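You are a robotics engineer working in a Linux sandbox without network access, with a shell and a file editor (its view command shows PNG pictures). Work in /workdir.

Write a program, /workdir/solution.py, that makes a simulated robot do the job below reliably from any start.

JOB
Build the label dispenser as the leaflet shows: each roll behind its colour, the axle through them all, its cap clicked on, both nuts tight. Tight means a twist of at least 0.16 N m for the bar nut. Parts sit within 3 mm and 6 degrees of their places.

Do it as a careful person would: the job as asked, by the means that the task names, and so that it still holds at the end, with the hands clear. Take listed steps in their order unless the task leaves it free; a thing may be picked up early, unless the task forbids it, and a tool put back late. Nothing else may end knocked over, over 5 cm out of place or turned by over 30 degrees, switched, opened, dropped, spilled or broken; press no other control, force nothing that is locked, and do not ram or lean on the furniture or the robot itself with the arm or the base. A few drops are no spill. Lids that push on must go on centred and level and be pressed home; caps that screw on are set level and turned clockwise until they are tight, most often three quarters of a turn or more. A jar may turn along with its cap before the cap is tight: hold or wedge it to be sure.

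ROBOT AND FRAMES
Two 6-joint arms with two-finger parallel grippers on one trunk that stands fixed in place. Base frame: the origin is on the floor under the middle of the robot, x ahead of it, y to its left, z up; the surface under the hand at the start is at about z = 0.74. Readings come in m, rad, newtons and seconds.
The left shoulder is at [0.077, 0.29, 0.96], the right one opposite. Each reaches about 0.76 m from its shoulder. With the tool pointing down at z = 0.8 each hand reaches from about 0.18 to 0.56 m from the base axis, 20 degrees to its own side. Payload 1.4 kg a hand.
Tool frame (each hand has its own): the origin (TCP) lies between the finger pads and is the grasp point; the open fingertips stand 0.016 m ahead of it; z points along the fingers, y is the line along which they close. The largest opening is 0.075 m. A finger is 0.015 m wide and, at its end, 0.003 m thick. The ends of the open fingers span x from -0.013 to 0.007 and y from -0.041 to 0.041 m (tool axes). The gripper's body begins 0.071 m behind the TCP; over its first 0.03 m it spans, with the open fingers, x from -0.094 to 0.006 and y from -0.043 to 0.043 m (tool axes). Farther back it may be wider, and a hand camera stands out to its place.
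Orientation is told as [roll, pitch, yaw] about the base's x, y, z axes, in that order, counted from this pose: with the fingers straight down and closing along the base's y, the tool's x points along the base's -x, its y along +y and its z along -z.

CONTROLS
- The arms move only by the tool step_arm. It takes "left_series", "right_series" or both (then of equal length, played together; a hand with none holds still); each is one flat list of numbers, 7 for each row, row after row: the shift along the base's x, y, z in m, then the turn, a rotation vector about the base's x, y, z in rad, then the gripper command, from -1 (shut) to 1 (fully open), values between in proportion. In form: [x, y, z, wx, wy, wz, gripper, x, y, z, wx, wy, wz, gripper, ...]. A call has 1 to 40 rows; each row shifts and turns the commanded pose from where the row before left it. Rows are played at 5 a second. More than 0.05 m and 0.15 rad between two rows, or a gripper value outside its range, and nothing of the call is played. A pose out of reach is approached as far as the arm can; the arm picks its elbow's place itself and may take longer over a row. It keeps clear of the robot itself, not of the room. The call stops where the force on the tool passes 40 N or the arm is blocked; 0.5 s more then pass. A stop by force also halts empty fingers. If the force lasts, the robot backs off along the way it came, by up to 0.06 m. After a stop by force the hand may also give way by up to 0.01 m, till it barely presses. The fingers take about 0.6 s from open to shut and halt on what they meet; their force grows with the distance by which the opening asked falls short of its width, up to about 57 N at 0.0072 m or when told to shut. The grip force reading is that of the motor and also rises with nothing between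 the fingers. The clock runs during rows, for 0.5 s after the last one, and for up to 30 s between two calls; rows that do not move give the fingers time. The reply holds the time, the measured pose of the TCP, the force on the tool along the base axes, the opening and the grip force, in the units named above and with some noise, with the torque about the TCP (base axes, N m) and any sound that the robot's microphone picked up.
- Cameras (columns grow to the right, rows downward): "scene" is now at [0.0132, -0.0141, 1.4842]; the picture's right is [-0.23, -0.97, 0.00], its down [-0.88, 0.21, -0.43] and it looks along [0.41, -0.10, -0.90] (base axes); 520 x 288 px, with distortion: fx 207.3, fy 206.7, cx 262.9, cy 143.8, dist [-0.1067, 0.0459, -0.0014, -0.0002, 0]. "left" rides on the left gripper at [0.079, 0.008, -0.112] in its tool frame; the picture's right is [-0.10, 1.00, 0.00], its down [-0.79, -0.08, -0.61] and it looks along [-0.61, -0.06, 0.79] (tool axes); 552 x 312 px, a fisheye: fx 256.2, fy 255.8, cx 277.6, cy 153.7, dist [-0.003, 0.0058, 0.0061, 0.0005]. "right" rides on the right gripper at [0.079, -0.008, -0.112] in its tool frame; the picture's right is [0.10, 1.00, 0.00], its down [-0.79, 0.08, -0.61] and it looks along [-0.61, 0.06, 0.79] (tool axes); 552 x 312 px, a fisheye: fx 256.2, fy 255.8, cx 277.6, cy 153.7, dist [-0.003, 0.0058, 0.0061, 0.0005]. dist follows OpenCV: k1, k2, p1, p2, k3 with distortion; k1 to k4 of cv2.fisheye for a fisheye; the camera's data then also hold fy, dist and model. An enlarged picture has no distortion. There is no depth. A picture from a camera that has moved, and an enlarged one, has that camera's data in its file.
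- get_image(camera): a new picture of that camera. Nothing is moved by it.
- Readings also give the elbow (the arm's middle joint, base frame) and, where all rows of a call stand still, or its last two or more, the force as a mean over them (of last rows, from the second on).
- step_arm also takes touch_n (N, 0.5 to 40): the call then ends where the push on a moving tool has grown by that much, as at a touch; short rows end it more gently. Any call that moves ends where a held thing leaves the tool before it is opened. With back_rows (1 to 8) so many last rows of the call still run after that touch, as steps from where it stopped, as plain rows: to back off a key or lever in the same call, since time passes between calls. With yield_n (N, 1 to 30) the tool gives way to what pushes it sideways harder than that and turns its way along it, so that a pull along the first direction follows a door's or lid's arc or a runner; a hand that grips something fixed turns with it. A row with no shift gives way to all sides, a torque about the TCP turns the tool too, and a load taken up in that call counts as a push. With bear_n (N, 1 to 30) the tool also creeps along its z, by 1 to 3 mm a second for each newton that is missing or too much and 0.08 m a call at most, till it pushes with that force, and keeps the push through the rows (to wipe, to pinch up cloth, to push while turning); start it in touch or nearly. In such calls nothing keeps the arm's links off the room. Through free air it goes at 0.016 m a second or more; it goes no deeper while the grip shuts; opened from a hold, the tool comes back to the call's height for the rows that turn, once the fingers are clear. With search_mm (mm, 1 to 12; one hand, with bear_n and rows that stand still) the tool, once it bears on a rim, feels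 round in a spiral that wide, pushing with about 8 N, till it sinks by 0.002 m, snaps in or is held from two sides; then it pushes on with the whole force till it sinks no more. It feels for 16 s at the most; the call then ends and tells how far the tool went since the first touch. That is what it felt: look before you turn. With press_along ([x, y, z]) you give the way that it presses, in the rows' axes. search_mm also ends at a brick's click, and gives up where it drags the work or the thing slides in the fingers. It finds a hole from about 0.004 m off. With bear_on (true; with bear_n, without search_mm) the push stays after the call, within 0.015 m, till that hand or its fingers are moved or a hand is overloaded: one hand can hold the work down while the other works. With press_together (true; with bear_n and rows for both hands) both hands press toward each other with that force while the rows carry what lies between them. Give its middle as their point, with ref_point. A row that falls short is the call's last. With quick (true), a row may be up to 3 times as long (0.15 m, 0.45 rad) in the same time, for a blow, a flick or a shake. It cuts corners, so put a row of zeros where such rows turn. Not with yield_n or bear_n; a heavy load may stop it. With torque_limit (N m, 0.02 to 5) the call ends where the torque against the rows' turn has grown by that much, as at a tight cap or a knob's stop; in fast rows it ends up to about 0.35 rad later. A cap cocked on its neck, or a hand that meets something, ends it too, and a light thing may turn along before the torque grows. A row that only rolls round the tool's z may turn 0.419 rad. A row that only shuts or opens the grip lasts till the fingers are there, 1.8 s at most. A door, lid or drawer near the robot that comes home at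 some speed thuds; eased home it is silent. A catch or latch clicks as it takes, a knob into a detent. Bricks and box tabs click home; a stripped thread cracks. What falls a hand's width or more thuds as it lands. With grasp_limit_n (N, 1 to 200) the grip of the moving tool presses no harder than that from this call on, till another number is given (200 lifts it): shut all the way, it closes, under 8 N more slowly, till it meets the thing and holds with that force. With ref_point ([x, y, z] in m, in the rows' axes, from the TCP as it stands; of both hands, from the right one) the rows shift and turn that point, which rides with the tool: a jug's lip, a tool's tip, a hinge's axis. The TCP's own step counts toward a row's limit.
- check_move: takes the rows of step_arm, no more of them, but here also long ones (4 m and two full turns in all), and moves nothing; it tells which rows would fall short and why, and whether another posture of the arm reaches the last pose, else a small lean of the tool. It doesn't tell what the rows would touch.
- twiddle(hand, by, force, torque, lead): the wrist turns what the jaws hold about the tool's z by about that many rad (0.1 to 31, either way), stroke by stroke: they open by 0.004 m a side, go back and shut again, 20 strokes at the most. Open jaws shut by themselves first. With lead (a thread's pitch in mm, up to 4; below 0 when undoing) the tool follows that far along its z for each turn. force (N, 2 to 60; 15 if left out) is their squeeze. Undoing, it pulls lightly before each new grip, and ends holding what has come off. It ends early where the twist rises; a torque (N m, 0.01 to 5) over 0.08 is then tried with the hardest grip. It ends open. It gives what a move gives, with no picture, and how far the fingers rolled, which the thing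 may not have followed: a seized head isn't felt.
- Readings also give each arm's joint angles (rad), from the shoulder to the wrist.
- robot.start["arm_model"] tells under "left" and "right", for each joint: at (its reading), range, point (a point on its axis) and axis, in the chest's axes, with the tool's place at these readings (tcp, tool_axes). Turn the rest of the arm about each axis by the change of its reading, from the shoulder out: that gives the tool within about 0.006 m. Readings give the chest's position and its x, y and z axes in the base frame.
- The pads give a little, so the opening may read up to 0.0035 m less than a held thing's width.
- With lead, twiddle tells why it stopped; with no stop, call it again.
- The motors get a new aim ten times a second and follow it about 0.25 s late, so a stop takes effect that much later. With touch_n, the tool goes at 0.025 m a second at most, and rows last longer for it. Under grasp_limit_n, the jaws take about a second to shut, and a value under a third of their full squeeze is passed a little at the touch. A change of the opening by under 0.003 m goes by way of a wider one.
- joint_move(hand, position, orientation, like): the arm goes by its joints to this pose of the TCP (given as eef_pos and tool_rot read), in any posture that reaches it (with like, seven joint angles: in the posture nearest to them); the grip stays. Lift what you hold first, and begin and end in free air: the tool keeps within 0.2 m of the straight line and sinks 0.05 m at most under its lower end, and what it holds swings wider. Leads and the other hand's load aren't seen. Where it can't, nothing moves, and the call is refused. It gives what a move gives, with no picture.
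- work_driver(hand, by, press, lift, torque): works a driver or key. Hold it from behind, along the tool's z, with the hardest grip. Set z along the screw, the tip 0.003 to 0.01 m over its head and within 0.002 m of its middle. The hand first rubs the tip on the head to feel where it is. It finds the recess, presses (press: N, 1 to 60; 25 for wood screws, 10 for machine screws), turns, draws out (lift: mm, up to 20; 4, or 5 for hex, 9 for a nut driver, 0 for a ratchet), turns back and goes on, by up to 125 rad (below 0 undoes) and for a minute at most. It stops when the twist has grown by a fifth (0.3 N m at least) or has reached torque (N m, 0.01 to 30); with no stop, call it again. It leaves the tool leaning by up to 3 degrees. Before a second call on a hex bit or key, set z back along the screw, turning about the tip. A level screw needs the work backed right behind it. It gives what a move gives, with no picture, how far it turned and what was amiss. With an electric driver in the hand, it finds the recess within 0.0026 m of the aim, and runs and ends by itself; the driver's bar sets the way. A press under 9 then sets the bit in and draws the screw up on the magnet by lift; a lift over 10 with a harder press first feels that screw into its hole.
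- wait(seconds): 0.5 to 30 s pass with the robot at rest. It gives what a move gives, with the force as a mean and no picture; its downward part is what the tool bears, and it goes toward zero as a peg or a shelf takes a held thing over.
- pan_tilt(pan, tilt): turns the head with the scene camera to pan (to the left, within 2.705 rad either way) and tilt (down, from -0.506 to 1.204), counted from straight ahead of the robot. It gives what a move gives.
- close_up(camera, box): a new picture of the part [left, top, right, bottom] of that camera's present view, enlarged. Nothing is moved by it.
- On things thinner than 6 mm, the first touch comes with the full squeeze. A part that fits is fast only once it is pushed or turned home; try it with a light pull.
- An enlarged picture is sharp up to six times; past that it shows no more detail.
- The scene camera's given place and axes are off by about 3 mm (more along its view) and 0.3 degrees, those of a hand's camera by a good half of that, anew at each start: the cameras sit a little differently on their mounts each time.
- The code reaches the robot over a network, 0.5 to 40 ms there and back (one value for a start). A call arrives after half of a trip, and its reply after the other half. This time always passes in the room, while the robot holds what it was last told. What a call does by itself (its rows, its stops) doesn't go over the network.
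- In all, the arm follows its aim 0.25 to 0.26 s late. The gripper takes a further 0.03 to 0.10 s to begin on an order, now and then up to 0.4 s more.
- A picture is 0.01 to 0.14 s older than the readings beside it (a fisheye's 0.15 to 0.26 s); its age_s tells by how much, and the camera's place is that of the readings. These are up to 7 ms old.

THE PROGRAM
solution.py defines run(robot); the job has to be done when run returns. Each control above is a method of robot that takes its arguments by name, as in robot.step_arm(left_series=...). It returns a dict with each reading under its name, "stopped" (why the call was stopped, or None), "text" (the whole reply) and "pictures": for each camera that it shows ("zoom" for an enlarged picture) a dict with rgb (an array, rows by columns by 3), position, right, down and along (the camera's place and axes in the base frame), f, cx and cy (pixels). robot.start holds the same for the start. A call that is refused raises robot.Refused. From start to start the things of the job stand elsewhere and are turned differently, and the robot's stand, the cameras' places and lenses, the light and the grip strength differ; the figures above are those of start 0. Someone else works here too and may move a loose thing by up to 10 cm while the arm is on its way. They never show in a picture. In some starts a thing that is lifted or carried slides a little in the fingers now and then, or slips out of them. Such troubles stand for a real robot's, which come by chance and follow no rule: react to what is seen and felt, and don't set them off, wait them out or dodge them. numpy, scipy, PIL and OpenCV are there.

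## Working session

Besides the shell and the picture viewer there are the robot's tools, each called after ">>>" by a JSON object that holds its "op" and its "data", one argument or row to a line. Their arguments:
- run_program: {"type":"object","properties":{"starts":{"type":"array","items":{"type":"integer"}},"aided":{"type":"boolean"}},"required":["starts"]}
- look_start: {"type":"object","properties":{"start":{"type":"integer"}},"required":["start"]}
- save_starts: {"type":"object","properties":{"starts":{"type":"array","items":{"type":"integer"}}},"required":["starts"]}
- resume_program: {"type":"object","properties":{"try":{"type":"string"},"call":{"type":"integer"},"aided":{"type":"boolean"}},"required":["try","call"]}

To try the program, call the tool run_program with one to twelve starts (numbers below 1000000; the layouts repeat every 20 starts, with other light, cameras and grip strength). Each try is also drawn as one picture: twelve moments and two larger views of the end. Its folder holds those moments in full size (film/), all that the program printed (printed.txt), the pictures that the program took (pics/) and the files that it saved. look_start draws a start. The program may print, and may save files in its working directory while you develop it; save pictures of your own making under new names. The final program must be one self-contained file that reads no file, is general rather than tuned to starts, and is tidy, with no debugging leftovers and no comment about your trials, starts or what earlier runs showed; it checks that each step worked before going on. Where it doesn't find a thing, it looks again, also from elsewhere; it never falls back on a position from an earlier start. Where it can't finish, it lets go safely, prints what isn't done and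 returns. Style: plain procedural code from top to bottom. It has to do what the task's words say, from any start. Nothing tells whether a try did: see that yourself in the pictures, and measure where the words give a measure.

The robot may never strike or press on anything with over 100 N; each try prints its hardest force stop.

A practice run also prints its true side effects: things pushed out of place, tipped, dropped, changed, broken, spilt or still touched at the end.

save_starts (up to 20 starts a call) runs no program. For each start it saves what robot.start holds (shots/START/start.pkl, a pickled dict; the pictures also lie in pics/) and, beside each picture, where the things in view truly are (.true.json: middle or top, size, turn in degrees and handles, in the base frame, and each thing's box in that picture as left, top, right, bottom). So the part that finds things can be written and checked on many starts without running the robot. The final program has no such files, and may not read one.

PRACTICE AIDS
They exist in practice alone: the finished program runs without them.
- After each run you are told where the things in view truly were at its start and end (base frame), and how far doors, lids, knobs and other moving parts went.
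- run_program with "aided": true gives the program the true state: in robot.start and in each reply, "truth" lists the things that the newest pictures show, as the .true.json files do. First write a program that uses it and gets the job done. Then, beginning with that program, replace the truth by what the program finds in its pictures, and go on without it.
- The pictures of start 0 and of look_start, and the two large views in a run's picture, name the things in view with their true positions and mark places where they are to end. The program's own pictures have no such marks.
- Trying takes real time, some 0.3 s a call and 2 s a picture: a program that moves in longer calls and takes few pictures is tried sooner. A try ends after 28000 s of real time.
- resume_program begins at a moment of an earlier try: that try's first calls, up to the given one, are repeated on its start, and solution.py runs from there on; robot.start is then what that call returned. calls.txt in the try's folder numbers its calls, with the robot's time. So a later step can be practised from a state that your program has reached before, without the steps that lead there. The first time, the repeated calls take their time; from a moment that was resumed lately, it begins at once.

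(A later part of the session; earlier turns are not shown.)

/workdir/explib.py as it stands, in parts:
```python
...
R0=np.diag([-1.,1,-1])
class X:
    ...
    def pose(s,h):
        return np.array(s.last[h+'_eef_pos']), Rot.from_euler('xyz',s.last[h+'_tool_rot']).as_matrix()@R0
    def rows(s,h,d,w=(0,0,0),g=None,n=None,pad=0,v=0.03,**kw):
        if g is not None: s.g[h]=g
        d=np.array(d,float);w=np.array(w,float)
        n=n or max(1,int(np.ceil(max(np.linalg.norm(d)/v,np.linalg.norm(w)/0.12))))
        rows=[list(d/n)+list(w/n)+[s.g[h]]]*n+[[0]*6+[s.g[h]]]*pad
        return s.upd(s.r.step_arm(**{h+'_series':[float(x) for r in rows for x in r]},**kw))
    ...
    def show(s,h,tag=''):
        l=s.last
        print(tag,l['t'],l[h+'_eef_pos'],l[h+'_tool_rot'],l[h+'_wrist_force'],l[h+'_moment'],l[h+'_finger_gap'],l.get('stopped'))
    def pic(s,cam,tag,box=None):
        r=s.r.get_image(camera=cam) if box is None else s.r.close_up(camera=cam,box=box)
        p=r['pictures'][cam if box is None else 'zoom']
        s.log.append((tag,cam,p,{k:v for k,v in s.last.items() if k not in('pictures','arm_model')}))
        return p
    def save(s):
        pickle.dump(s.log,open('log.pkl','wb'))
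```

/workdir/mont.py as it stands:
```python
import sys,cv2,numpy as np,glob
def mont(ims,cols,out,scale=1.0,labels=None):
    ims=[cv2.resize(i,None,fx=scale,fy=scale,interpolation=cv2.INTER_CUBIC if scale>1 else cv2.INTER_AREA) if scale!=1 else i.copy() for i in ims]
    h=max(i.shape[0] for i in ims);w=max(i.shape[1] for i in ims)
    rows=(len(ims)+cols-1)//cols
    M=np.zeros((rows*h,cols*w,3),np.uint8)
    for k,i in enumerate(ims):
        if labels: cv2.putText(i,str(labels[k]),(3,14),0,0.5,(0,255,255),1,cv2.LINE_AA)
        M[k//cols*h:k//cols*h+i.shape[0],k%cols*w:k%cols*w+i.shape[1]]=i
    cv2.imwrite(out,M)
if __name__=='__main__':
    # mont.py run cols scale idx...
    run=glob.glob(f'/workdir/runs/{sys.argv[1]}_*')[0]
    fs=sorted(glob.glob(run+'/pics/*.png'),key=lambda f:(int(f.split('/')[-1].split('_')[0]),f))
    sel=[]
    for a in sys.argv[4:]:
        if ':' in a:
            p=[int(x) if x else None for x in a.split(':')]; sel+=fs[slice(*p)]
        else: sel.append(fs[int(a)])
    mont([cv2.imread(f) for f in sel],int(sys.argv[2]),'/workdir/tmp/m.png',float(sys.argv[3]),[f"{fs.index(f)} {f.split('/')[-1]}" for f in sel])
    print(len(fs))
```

View /workdir/tmp/m.png

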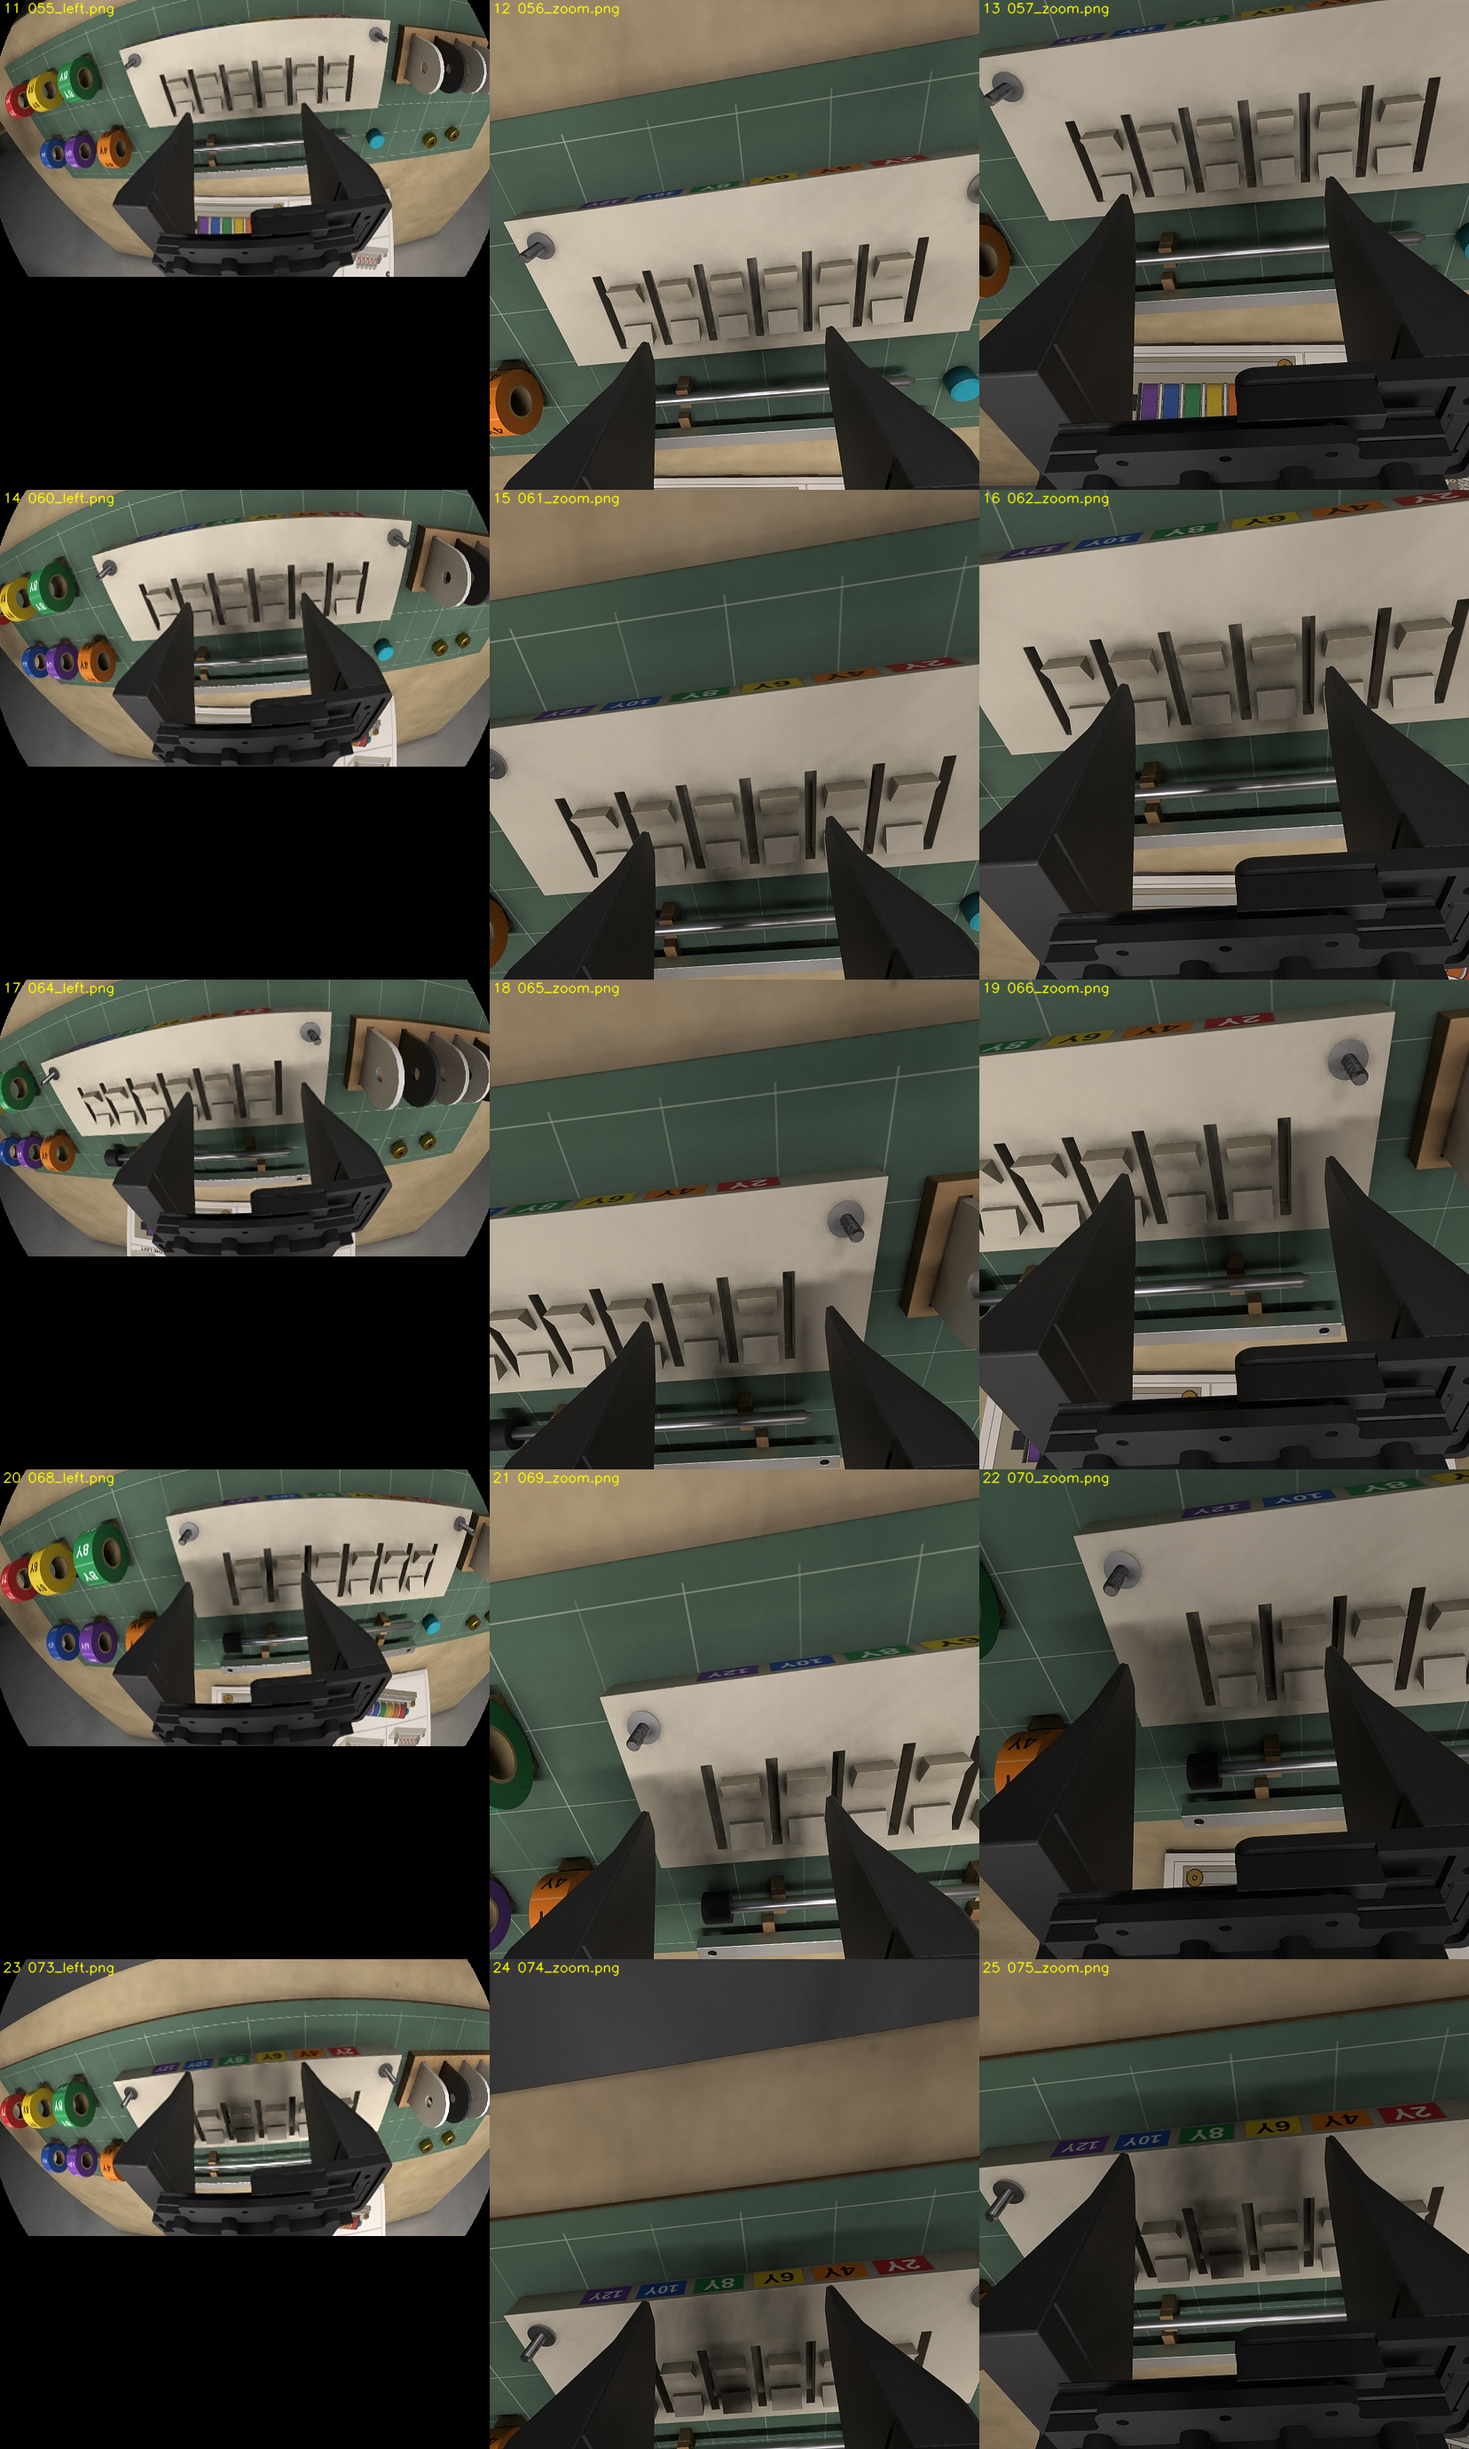

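```bash
cd /workdir; python3 mont.py 004 3 0.9 26 29 35 31 37 40 41 38; cp tmp/m.png tmp/m1.png; python3 mont.py 004 2 1.4 5 6;  python3 -c "
import pickle
L=pickle.load(open('runs/004_start3/log.pkl','rb'))
for i,(t,c,p,l) in enumerate(L[:12]): print(i,t,c,p['f'],p['cx'],p['cy'],p['rgb'].shape,p['position'],p['along'])
print(L[-1][3]['truth'][:2])"
```

```text
42
42
0 s scene 223.4 262.9 143.8 (288, 520, 3) [ 1.6100e-02 -6.0000e-04  1.4852e+00] [ 0.4409 -0.0044 -0.8975]
1 sz scene 1278.5 276.6 137.4 (289, 520, 3) [ 1.6100e-02 -6.0000e-04  1.4852e+00] [ 0.4409 -0.0043 -0.8975]
2 sz scene 1826.4 448.5 31.2 (289, 520, 3) [ 1.6100e-02 -6.0000e-04  1.4852e+00] [ 0.4409 -0.0043 -0.8975]
3 sz scene 1826.4 77.7 31.2 (289, 520, 3) [ 1.6200e-02 -6.0000e-04  1.4852e+00] [ 0.4409 -0.0043 -0.8975]
4 sz scene 1128.7 717.2 71.6 (289, 520, 3) [ 1.6200e-02 -6.0000e-04  1.4852e+00] [ 0.4409 -0.0043 -0.8975]
5 sz scene 956.8 -123.5 127.4 (289, 520, 3) [ 1.6200e-02 -6.0000e-04  1.4852e+00] [ 0.4409 -0.0043 -0.8975]
6 sz scene 1409.5 664.3 233.3 (289, 520, 3) [ 1.6200e-02 -6.0000e-04  1.4852e+00] [ 0.4409 -0.0043 -0.8975]
7 sz scene 1282.2 276.7 238.7 (289, 520, 3) [ 1.6200e-02 -6.0000e-04  1.4852e+00] [ 0.4409 -0.0044 -0.8975]
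8 l left 256.2 277.6 153.7 (312, 552, 3) [0.2329 0.0085 0.9914] [ 0.6042 -0.0781 -0.793 ]
9 lz left 397.4 279.8 428.3 (552, 552, 3) [0.2329 0.0085 0.9914] [ 0.6042 -0.0781 -0.793 ]
10 lz left 443.3 279.7 266.6 (552, 552, 3) [0.2329 0.0085 0.9914] [ 0.6042 -0.0781 -0.793 ]
11 l left 256.2 277.6 153.7 (312, 552, 3) [0.2326 0.0079 0.9454] [ 0.6086 -0.0621 -0.7911]
[{'name': 'end plate', 'centre': [0.307, 0.332, 0.787], 'size': [0.005, 0.056, 0.072], 'yaw': -90.0, 'tilt': 0, 'foot_top_z': [0.751, 0.823]}, {'name': 'divider', 'centre': [0.307, 0.406, 0.787], 'size': [0.005, 0.056, 0.072], 'yaw': -90.0, 'tilt': 0, 'foot_top_z': [0.751, 0.823]}]
```

View /workdir/tmp/m1.png

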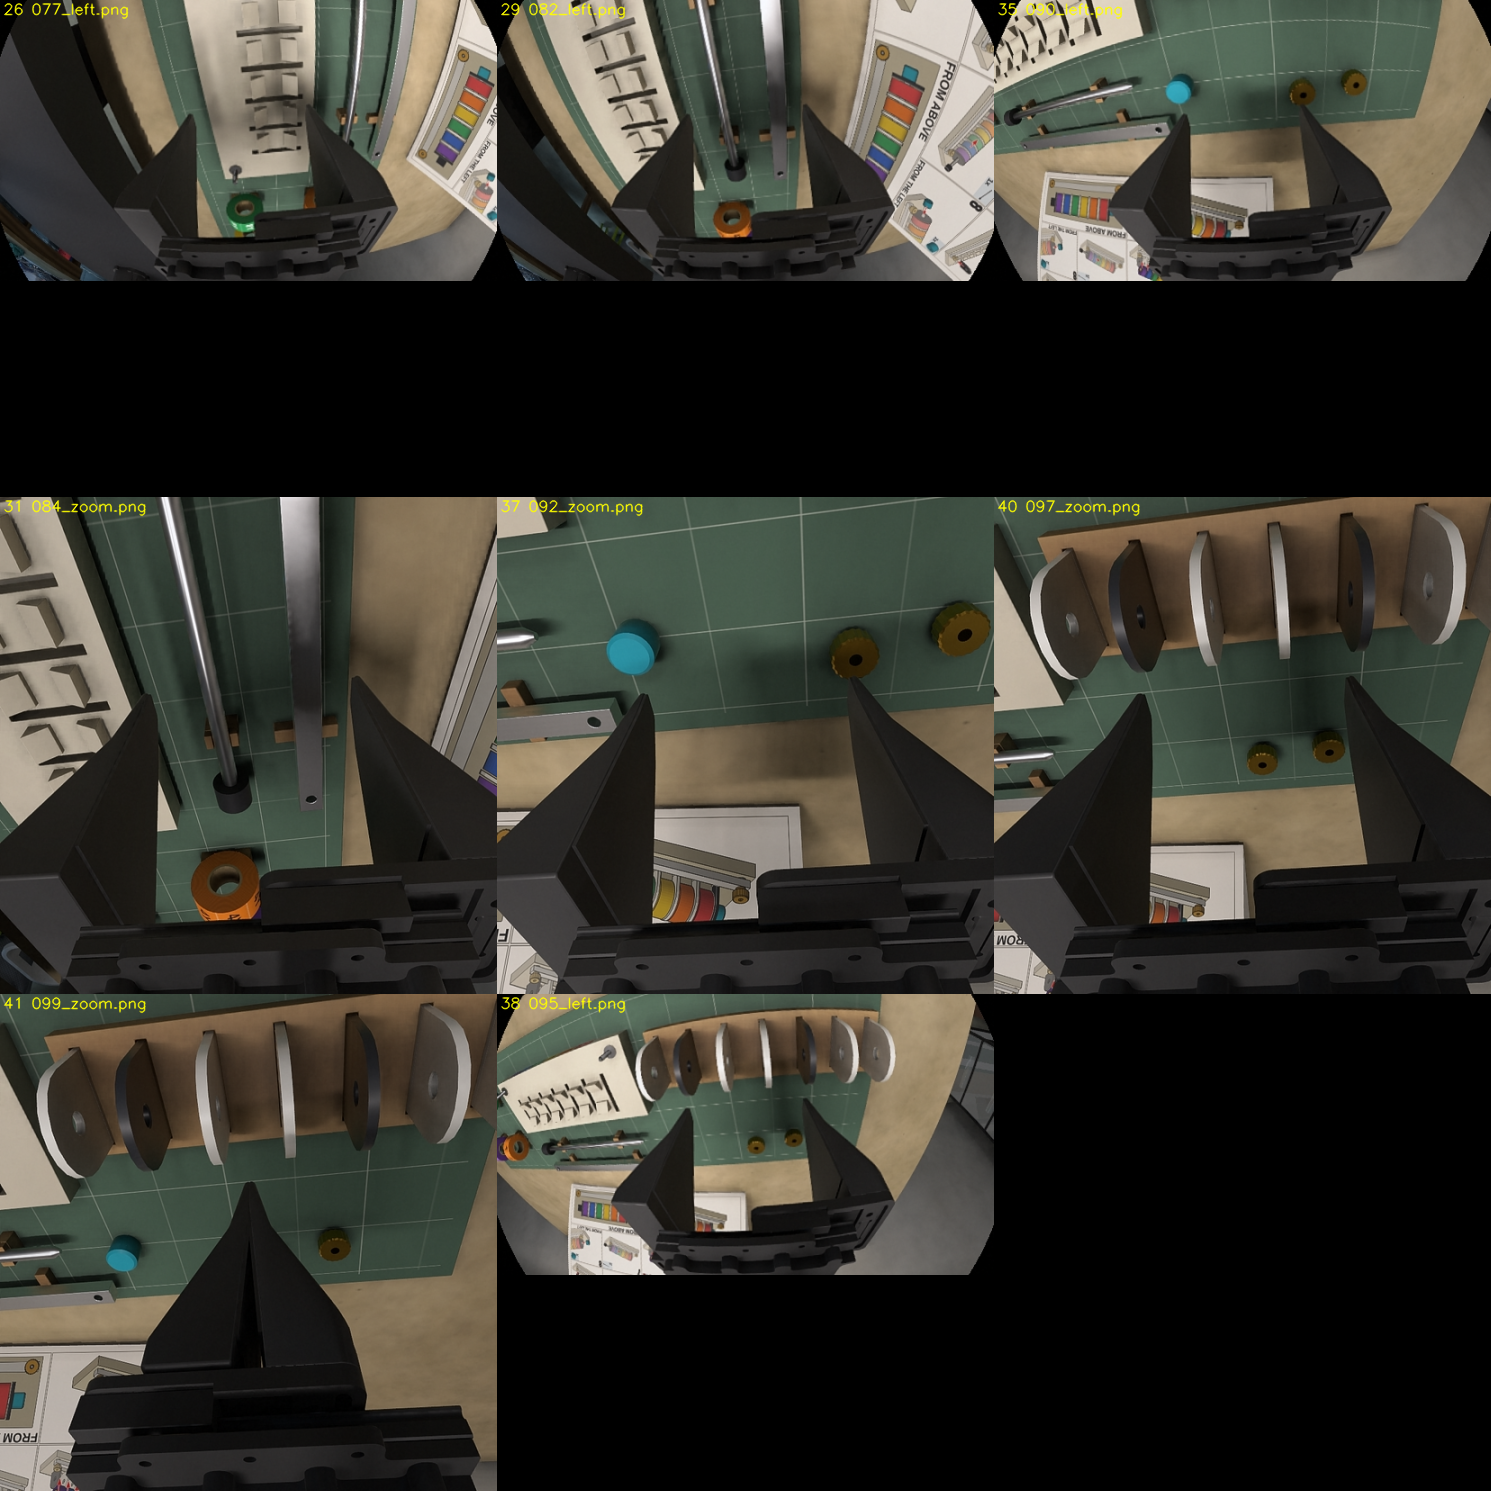

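View /workdir/tmp/m.png

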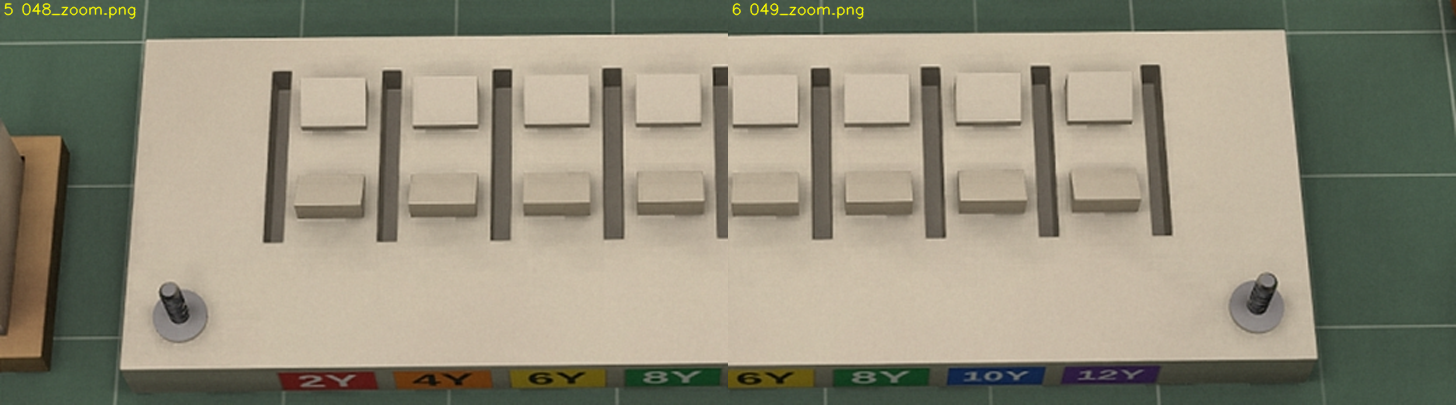

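```bash
cd /workdir; cat > geo0.py <<'EOF'
import numpy as np, cv2, pickle
from scipy.spatial.transform import Rotation as Rot
np.set_printoptions(precision=4,suppress=True,linewidth=200)
def camR(p): return np.array([p['right'],p['down'],p['along']],float).T
def ray(p,u,v):
    return camR(p)@np.array([(u-p['cx'])/p['f'],(v-p['cy'])/p['f'],1])
def hit(p,u,v,z):
    d=ray(p,u,v); return p['position']+d*(z-p['position'][2])/d[2]
def proj(p,P):
    c=(np.atleast_2d(P)-p['position'])@camR(p)
    return np.c_[p['cx']+p['f']*c[:,0]/c[:,2],p['cy']+p['f']*c[:,1]/c[:,2]]
def ortho(p,z,x0,x1,y0,y1,res):
    xs=np.arange(x1,x0,-res);ys=np.arange(y1,y0,-res)
    X,Y=np.meshgrid(xs,ys,indexing='ij')
    uv=proj(p,np.c_[X.ravel(),Y.ravel(),np.full(X.size,z)]).reshape(*X.shape,2).astype(np.float32)
    return cv2.remap(p['rgb'],uv[...,0],uv[...,1],cv2.INTER_CUBIC)
EOF
python3 -c "
from geo0 import *
L=pickle.load(open('runs/004_start3/log.pkl','rb'))
a=L[2][2];b=L[3][2]
def A(u,v,z): return hit(a,u/1.4,v/1.4,z)
def B(u,v,z): return hit(b,(u-728)/1.4,v/1.4,z)
for z in (0.765,0.769,0.773):
  print(z,'corners',A(147,40,z),A(121,369,z),B(1284,30,z),B(1317,358,z))
  print(' slots',A(273,71,z),A(292,71,z),A(263,242,z),A(283,242,z),B(1141,65,z),B(1159,65,z),B(1152,236,z),B(1172,236,z))
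  print(' washer',A(180,316,z),B(1257,307,z))
print(A(126,392,0.749),B(1312,381,0.749))
print('grid',A(0,43,.749),A(0,187,.749),B(1400,32,.749),B(1400,175,.749),B(1400,325,.749))
"
```

```text
0.765 corners [0.3727 0.147  0.765 ] [0.2643 0.1467 0.765 ] [ 0.3734 -0.1448  0.765 ] [ 0.265  -0.1452  0.765 ]
 slots [0.3615 0.1068 0.765 ] [0.3614 0.1009 0.765 ] [0.3042 0.1069 0.765 ] [0.3041 0.1009 0.765 ] [ 0.3616 -0.0991  0.765 ] [ 0.3616 -0.1047  0.765 ] [ 0.3042 -0.0988  0.765 ] [ 0.3042 -0.1049  0.765 ]
 washer [0.2807 0.1304 0.765 ] [ 0.2811 -0.1287  0.765 ]
0.769 corners [0.3707 0.1461 0.769 ] [0.263  0.1459 0.769 ] [ 0.3714 -0.144   0.769 ] [ 0.2636 -0.1443  0.769 ]
 slots [0.3596 0.1062 0.769 ] [0.3595 0.1003 0.769 ] [0.3026 0.1063 0.769 ] [0.3025 0.1003 0.769 ] [ 0.3597 -0.0985  0.769 ] [ 0.3597 -0.1041  0.769 ] [ 0.3026 -0.0983  0.769 ] [ 0.3026 -0.1043  0.769 ]
 washer [0.2793 0.1297 0.769 ] [ 0.2797 -0.128   0.769 ]
0.773 corners [0.3687 0.1453 0.773 ] [0.2616 0.1451 0.773 ] [ 0.3694 -0.1432  0.773 ] [ 0.2622 -0.1435  0.773 ]
 slots [0.3577 0.1056 0.773 ] [0.3576 0.0998 0.773 ] [0.301  0.1057 0.773 ] [0.3009 0.0997 0.773 ] [ 0.3578 -0.098   0.773 ] [ 0.3577 -0.1035  0.773 ] [ 0.301  -0.0977  0.773 ] [ 0.301  -0.1037  0.773 ]
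 washer [0.2778 0.129  0.773 ] [ 0.2782 -0.1273  0.773 ]
[0.2626 0.1479 0.749 ] [ 0.2632 -0.1462  0.749 ]
grid [0.38   0.1973 0.749 ] [0.3299 0.1924 0.749 ] [ 0.3803 -0.1853  0.749 ] [ 0.3303 -0.1799  0.749 ] [ 0.2808 -0.1746  0.749 ]
```

```bash
cd /workdir; cat >> geo0.py <<'EOF'
from scipy.optimize import least_squares
def seg(a,b,inn,step=0.003,trim=0.0007,n=None):
    a=np.array(a,float);b=np.array(b,float);L=np.linalg.norm(b-a);t=(b-a)/L
    n=n or max(2,int(L/step))
    s=np.linspace(trim,L-trim,n)
    return np.hstack([a+s[:,None]*t,np.tile(t,(n,1)),np.tile(inn,(n,1))])
def find(p,E,reach,pol=True,ch=None):
    g=p.get('g')
    if g is None or ch is not None:
        g=np.log(p['rgb'].astype(np.float32)@np.float32([.3,.4,.3] if ch is None else ch)+25)
        if ch is None: p['g']=g
    uv=proj(p,E[:,:3]);t=proj(p,E[:,:3]+1e-4*E[:,3:6])-uv;t/=np.linalg.norm(t,axis=1)[:,None]
    n=np.c_[-t[:,1],t[:,0]];i=proj(p,E[:,:3]+1e-4*E[:,6:9])-uv
    n*=np.where((n*i).sum(1)<0,-1,1)[:,None]
    s=np.arange(-reach-1.5,reach+1.51,0.5)
    prof=0
    for k in(-1,0,1):
        q=(uv[:,None]+s[None,:,None]*n[:,None]+k*t[:,None]).astype(np.float32)
        prof=prof+cv2.remap(g,q[...,0],q[...,1],cv2.INTER_LINEAR,borderMode=cv2.BORDER_CONSTANT,borderValue=np.nan)/3
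    d=np.nan_to_num(prof[:,4:]-prof[:,:-4]); s=s[2:-2]
    if not pol:d=abs(d)
    k=np.clip(np.argmax(d*np.exp(-0.5*(s/reach)**2),1),1,len(s)-2);r=np.arange(len(k))
    a,b,c=d[r,k-1],d[r,k],d[r,k+1]
    off=s[k]+0.5*np.clip(0.5*(a-c)/np.minimum(a-2*b+c,-1e-6),-1,1)
    ok=(b>0.08)&(b>=a)&(b>=c)&(((E[:,:3]-p['position'])@p['along'])>0.02)
    return uv+off[:,None]*n,n,ok
def moved(p,x):
    q=dict(p);R=Rot.from_rotvec(x[3:6]).as_matrix();c=p.get('pivot',p['position'])
    q['position']=c+R@(p['position']-c)+x[:3]
    for k in('right','down','along'):q[k]=R@p[k]
    return q
def draw(p,E,col=(255,0,0),im=None,s=2):
    if im is None: im=cv2.resize(p['rgb'],None,fx=s,fy=s,interpolation=cv2.INTER_CUBIC)
    uv=proj(p,E[:,:3]) if E.shape[1]>2 else E
    for u,v in uv:
        if abs(u)<3000 and abs(v)<3000: cv2.circle(im,(int(((u+.5)*s-.5)*16),int(((v+.5)*s-.5)*16)),16,col,-1,cv2.LINE_AA,4)
    return im
EOF
cat > ba1.py <<'EOF'
from geo0 import *
from mont import mont
L=pickle.load(open('runs/004_start3/log.pkl','rb'))
O=np.array([0.331,0.001,0.769])
def model(d):
    hl,xf,xb,pitch,sw,sl=d
    E=[seg([xf,-hl,0],[xf,hl,0],[1,0,0],n=60),seg([xb,-hl,0],[xb,hl,0],[-1,0,0],n=60),seg([xf,hl,0],[xb,hl,0],[0,-1,0],n=30),seg([xf,-hl,0],[xb,-hl,0],[0,1,0],n=30)]
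    for k in range(-3,4):
        for s in(-1,1):
            E.append(seg([-sl/2,k*pitch+s*sw/2,0],[sl/2,k*pitch+s*sw/2,0],[0,s,0],n=16))
            E.append(seg([s*sl/2,k*pitch-sw/2,0],[s*sl/2,k*pitch+sw/2,0],[s,0,0],n=3,trim=0.0015))
    E=np.vstack(E);E[:,:3]+=O;return E
d=np.array([0.145,-0.068,0.040,0.034,0.0058,0.057])
idx=[1,2,3]+[i for i in range(8,26) if L[i][0]=='lz']
V=[dict(L[i][2],pivot=O) for i in idx]
grp=[0,0,0]+[1+k//2 for k in range(len(idx)-3)]
X=np.zeros((max(grp)+1,6))
def obs(E,reach,gs=None): return [find(moved(v,X[g]),E,reach) for v,g in zip(V,grp)]
def score(g,x,E):
    return sum(find(moved(v,x),E,3)[2].sum() for v,gg in zip(V,grp) if gg==g)
E=model(d)
rng=np.random.default_rng(0)
for g in range(len(X)):
    best=(-1,None)
    for tr in range(12 if g else 1):
        x=rng.normal(size=6)*[.004,.004,.004,.02,.02,.02]*(tr>0)
        for reach in(20,12,8,5,3,2):
            vs=[v for v,gg in zip(V,grp) if gg==g]
            ob=[find(moved(v,x),E,reach) for v in vs]
            f=lambda x:np.concatenate([((proj(moved(v,x),E[:,:3])-o[0])*o[1]).sum(1)[o[2]] for v,o in zip(vs,ob)]+[x/0.05])
            x=least_squares(f,x,loss='cauchy',f_scale=reach/4,x_scale=0.01).x
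        s=(abs(f(x))<0.7).sum()
        if s>best[0]:best=(s,x)
    X[g]=best[1];print(g,best)
for reach in(3,2,2):
    ob=obs(model(d),reach)
    def f(z):
        dd=z[:6];XX=z[6:].reshape(-1,6);E=model(dd)
        return np.concatenate([((proj(moved(v,XX[g]),E[:,:3])-o[0])*o[1]).sum(1)[o[2]] for v,o,g in zip(V,ob,grp)]+[[(dd[3]-0.034)*1e7]])
    r=least_squares(f,np.r_[d,X.ravel()],loss='cauchy',f_scale=0.3,x_scale=0.001);d=r.x[:6];X=r.x[6:].reshape(-1,6)
    print(d*1000,np.median(abs(r.fun)))
for g in range(len(X)):
    i=idx[grp.index(g)];l=L[i][3];p=np.array(l['left_eef_pos']);R=Rot.from_rotvec(X[g,3:]).as_matrix()
    print(g,p,l['left_tool_rot'],(O+R@(p-O)+X[g,:3]-p)*1000,np.degrees(X[g,3:]))
pickle.dump({i:moved(v,X[g]) for i,v,g in zip(idx,V,grp)},open('tmp/views.pkl','wb'))
mont([draw(moved(V[k],X[grp[k]]),model(d),s=1.5)[...,::-1] for k in (6,8)],2,'tmp/m.png')
EOF
time python3 ba1.py
```

```text
0 (np.int64(836), array([ 0.0006, -0.0001, -0.0021, -0.0015,  0.0015, -0.0023]))
1 (np.int64(752), array([-0.0037, -0.005 , -0.0016, -0.0245, -0.0228, -0.0252]))
2 (np.int64(638), array([-0.0045, -0.0032, -0.0016, -0.0241, -0.023 , -0.0244]))
3 (np.int64(525), array([-0.0058, -0.0025,  0.001 , -0.0217, -0.0247, -0.0228]))
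4 (np.int64(437), array([-0.0034, -0.0035, -0.0047, -0.0227, -0.0186, -0.026 ]))
5 (np.int64(483), array([-0.0058, -0.0053, -0.0007, -0.0234, -0.0196, -0.026 ]))
6 (np.int64(577), array([-0.0011, -0.004 , -0.0037, -0.0237, -0.0176, -0.0208]))
[144.9043 -67.913   40.1707  34.       5.9987  56.9018] 0.1051679418560712
[144.9033 -67.9148  40.1705  34.       6.0021  56.9004] 0.07846979144084687
[144.9046 -67.9133  40.1718  34.       6.0015  56.8982] 0.07852545657282713
0 [0.2797 0.4505 0.971 ] [0.007, -0.002, 0.007] [ 1.7579  0.3545 -3.0898] [-0.1006 -0.0326 -0.1347]
1 [ 0.3107 -0.0009  0.8786] [-0.014, 0.003, -0.011] [-6.2861 -1.8138 -2.1246] [-1.3793 -1.3851 -1.4387]
2 [0.3106 0.0002 0.8325] [0.0, 0.0, -0.005] [-5.8733 -1.1868 -2.052 ] [-1.3461 -1.3592 -1.3802]
3 [0.3089 0.0792 0.8264] [0.007, 0.002, 0.015] [-5.3521 -0.6923 -1.4159] [-1.2991 -1.514  -1.3263]
4 [ 0.3108 -0.0806  0.8319] [-0.007, -0.007, -0.007] [-6.6144 -1.5289 -3.3846] [-1.2355 -1.1768 -1.4585]
5 [0.2497 0.0011 0.8282] [0.004, 0.002, -0.002] [-6.8712 -1.8442 -2.3676] [-1.3185 -1.156  -1.4809]
6 [ 0.3106 -0.0003  0.8596] [-0.002, 0.003, -1.559] [-2.7397 -1.5313 -3.9415] [-1.2882 -1.0798 -1.2006]
real	0m7.332s
user	0m8.298s
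sys	0m0.138s
```

View /workdir/tmp/m.png

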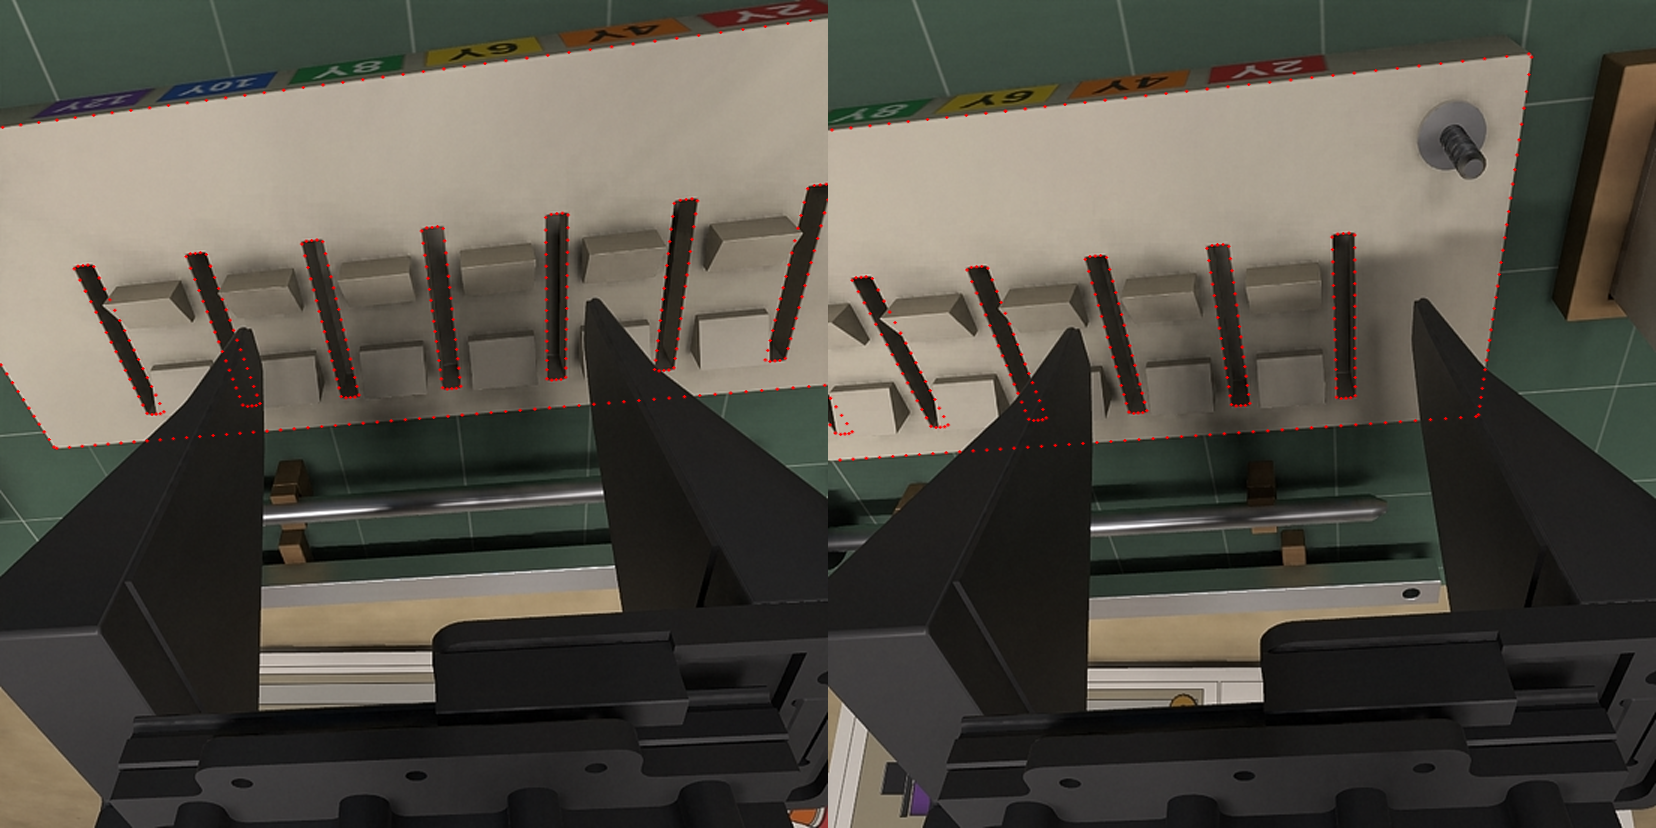

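```bash
cd /workdir
cat >> explib.py <<'EOF'
def fk(m,q):
    R=np.eye(3);p=np.zeros(3);J=[]
    for i in range(7):
        a=np.array(m['axis'][i],float)
        if not a.any(): continue
        a/=np.linalg.norm(a);c=np.array(m['point'][i])
        J.append((R@a,R@c+p))
        Ri=Rot.from_rotvec(a*(q[i]-m['at'][i])).as_matrix()
        p=p+R@(c-Ri@c);R=R@Ri
    return p+R@np.array(m['tcp'])+[0,0,0.96],R@np.array(m['tool_axes']).T,J
class Y(X):
    def __init__(s,robot):
        X.__init__(s,robot); s.cmd={h:s.pose(h) for h in('left','right')}
    def go(s,h,p,rpy=(0,0,0),**kw):
        p0,Ra=s.cmd[h]; R=Rot.from_euler('xyz',rpy).as_matrix()@R0 if np.ndim(rpy)==1 else rpy
        s.cmd[h]=(np.array(p,float),R)
        r=s.rows(h,np.array(p)-p0,Rot.from_matrix(R@Ra.T).as_rotvec(),**kw)
        if r['stopped']: print('STOP',r['stopped']); s.cmd[h]=s.pose(h)
        return r
EOF
cat explib.py > solution.py; cat >> solution.py <<'EOF'
def run(robot):
    x=Y(robot)
    bar=[t for t in robot.start['truth'] if t['name']=='guide bar'][0]['centre']
    O=np.array([bar[0]-0.138,bar[1],0.769])
    x.log.append(('start',O,robot.start['arm_model'],None))
    x.go('left',[0.25,0.48,0.97]); x.go('right',[0.25,-0.48,0.97])
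    x.pic('scene','s')
    rng=np.random.default_rng(int(bar[0]*1000+bar[1]*100)%1000)
    for h,sg in(('left',1),('right',-1)):
        n=0
        while n<16:
            p=O+[rng.uniform(-.06,.02),sg*rng.uniform(-.1,.13),rng.uniform(.07,.15)]
            az=np.arctan2(p[1]-sg*0.3,p[0]-0.06)
            if np.hypot(p[1]-sg*0.3,p[0]-0.06)>0.45: continue
            rpy=[rng.uniform(-.2,.2),rng.uniform(-.25,.15),az+rng.uniform(-1.5,1.5)]
            n+=1
            x.go(h,p,rpy,pad=2); x.show(h,str(p)+str(np.array(rpy)))
            x.last['cmd']=x.cmd[h]
            x.pic(h,'z',[138,60,414,216])
        x.go(h,[0.25,sg*0.48,0.97])
    x.save()
EOF
```

```text
(no output)
```

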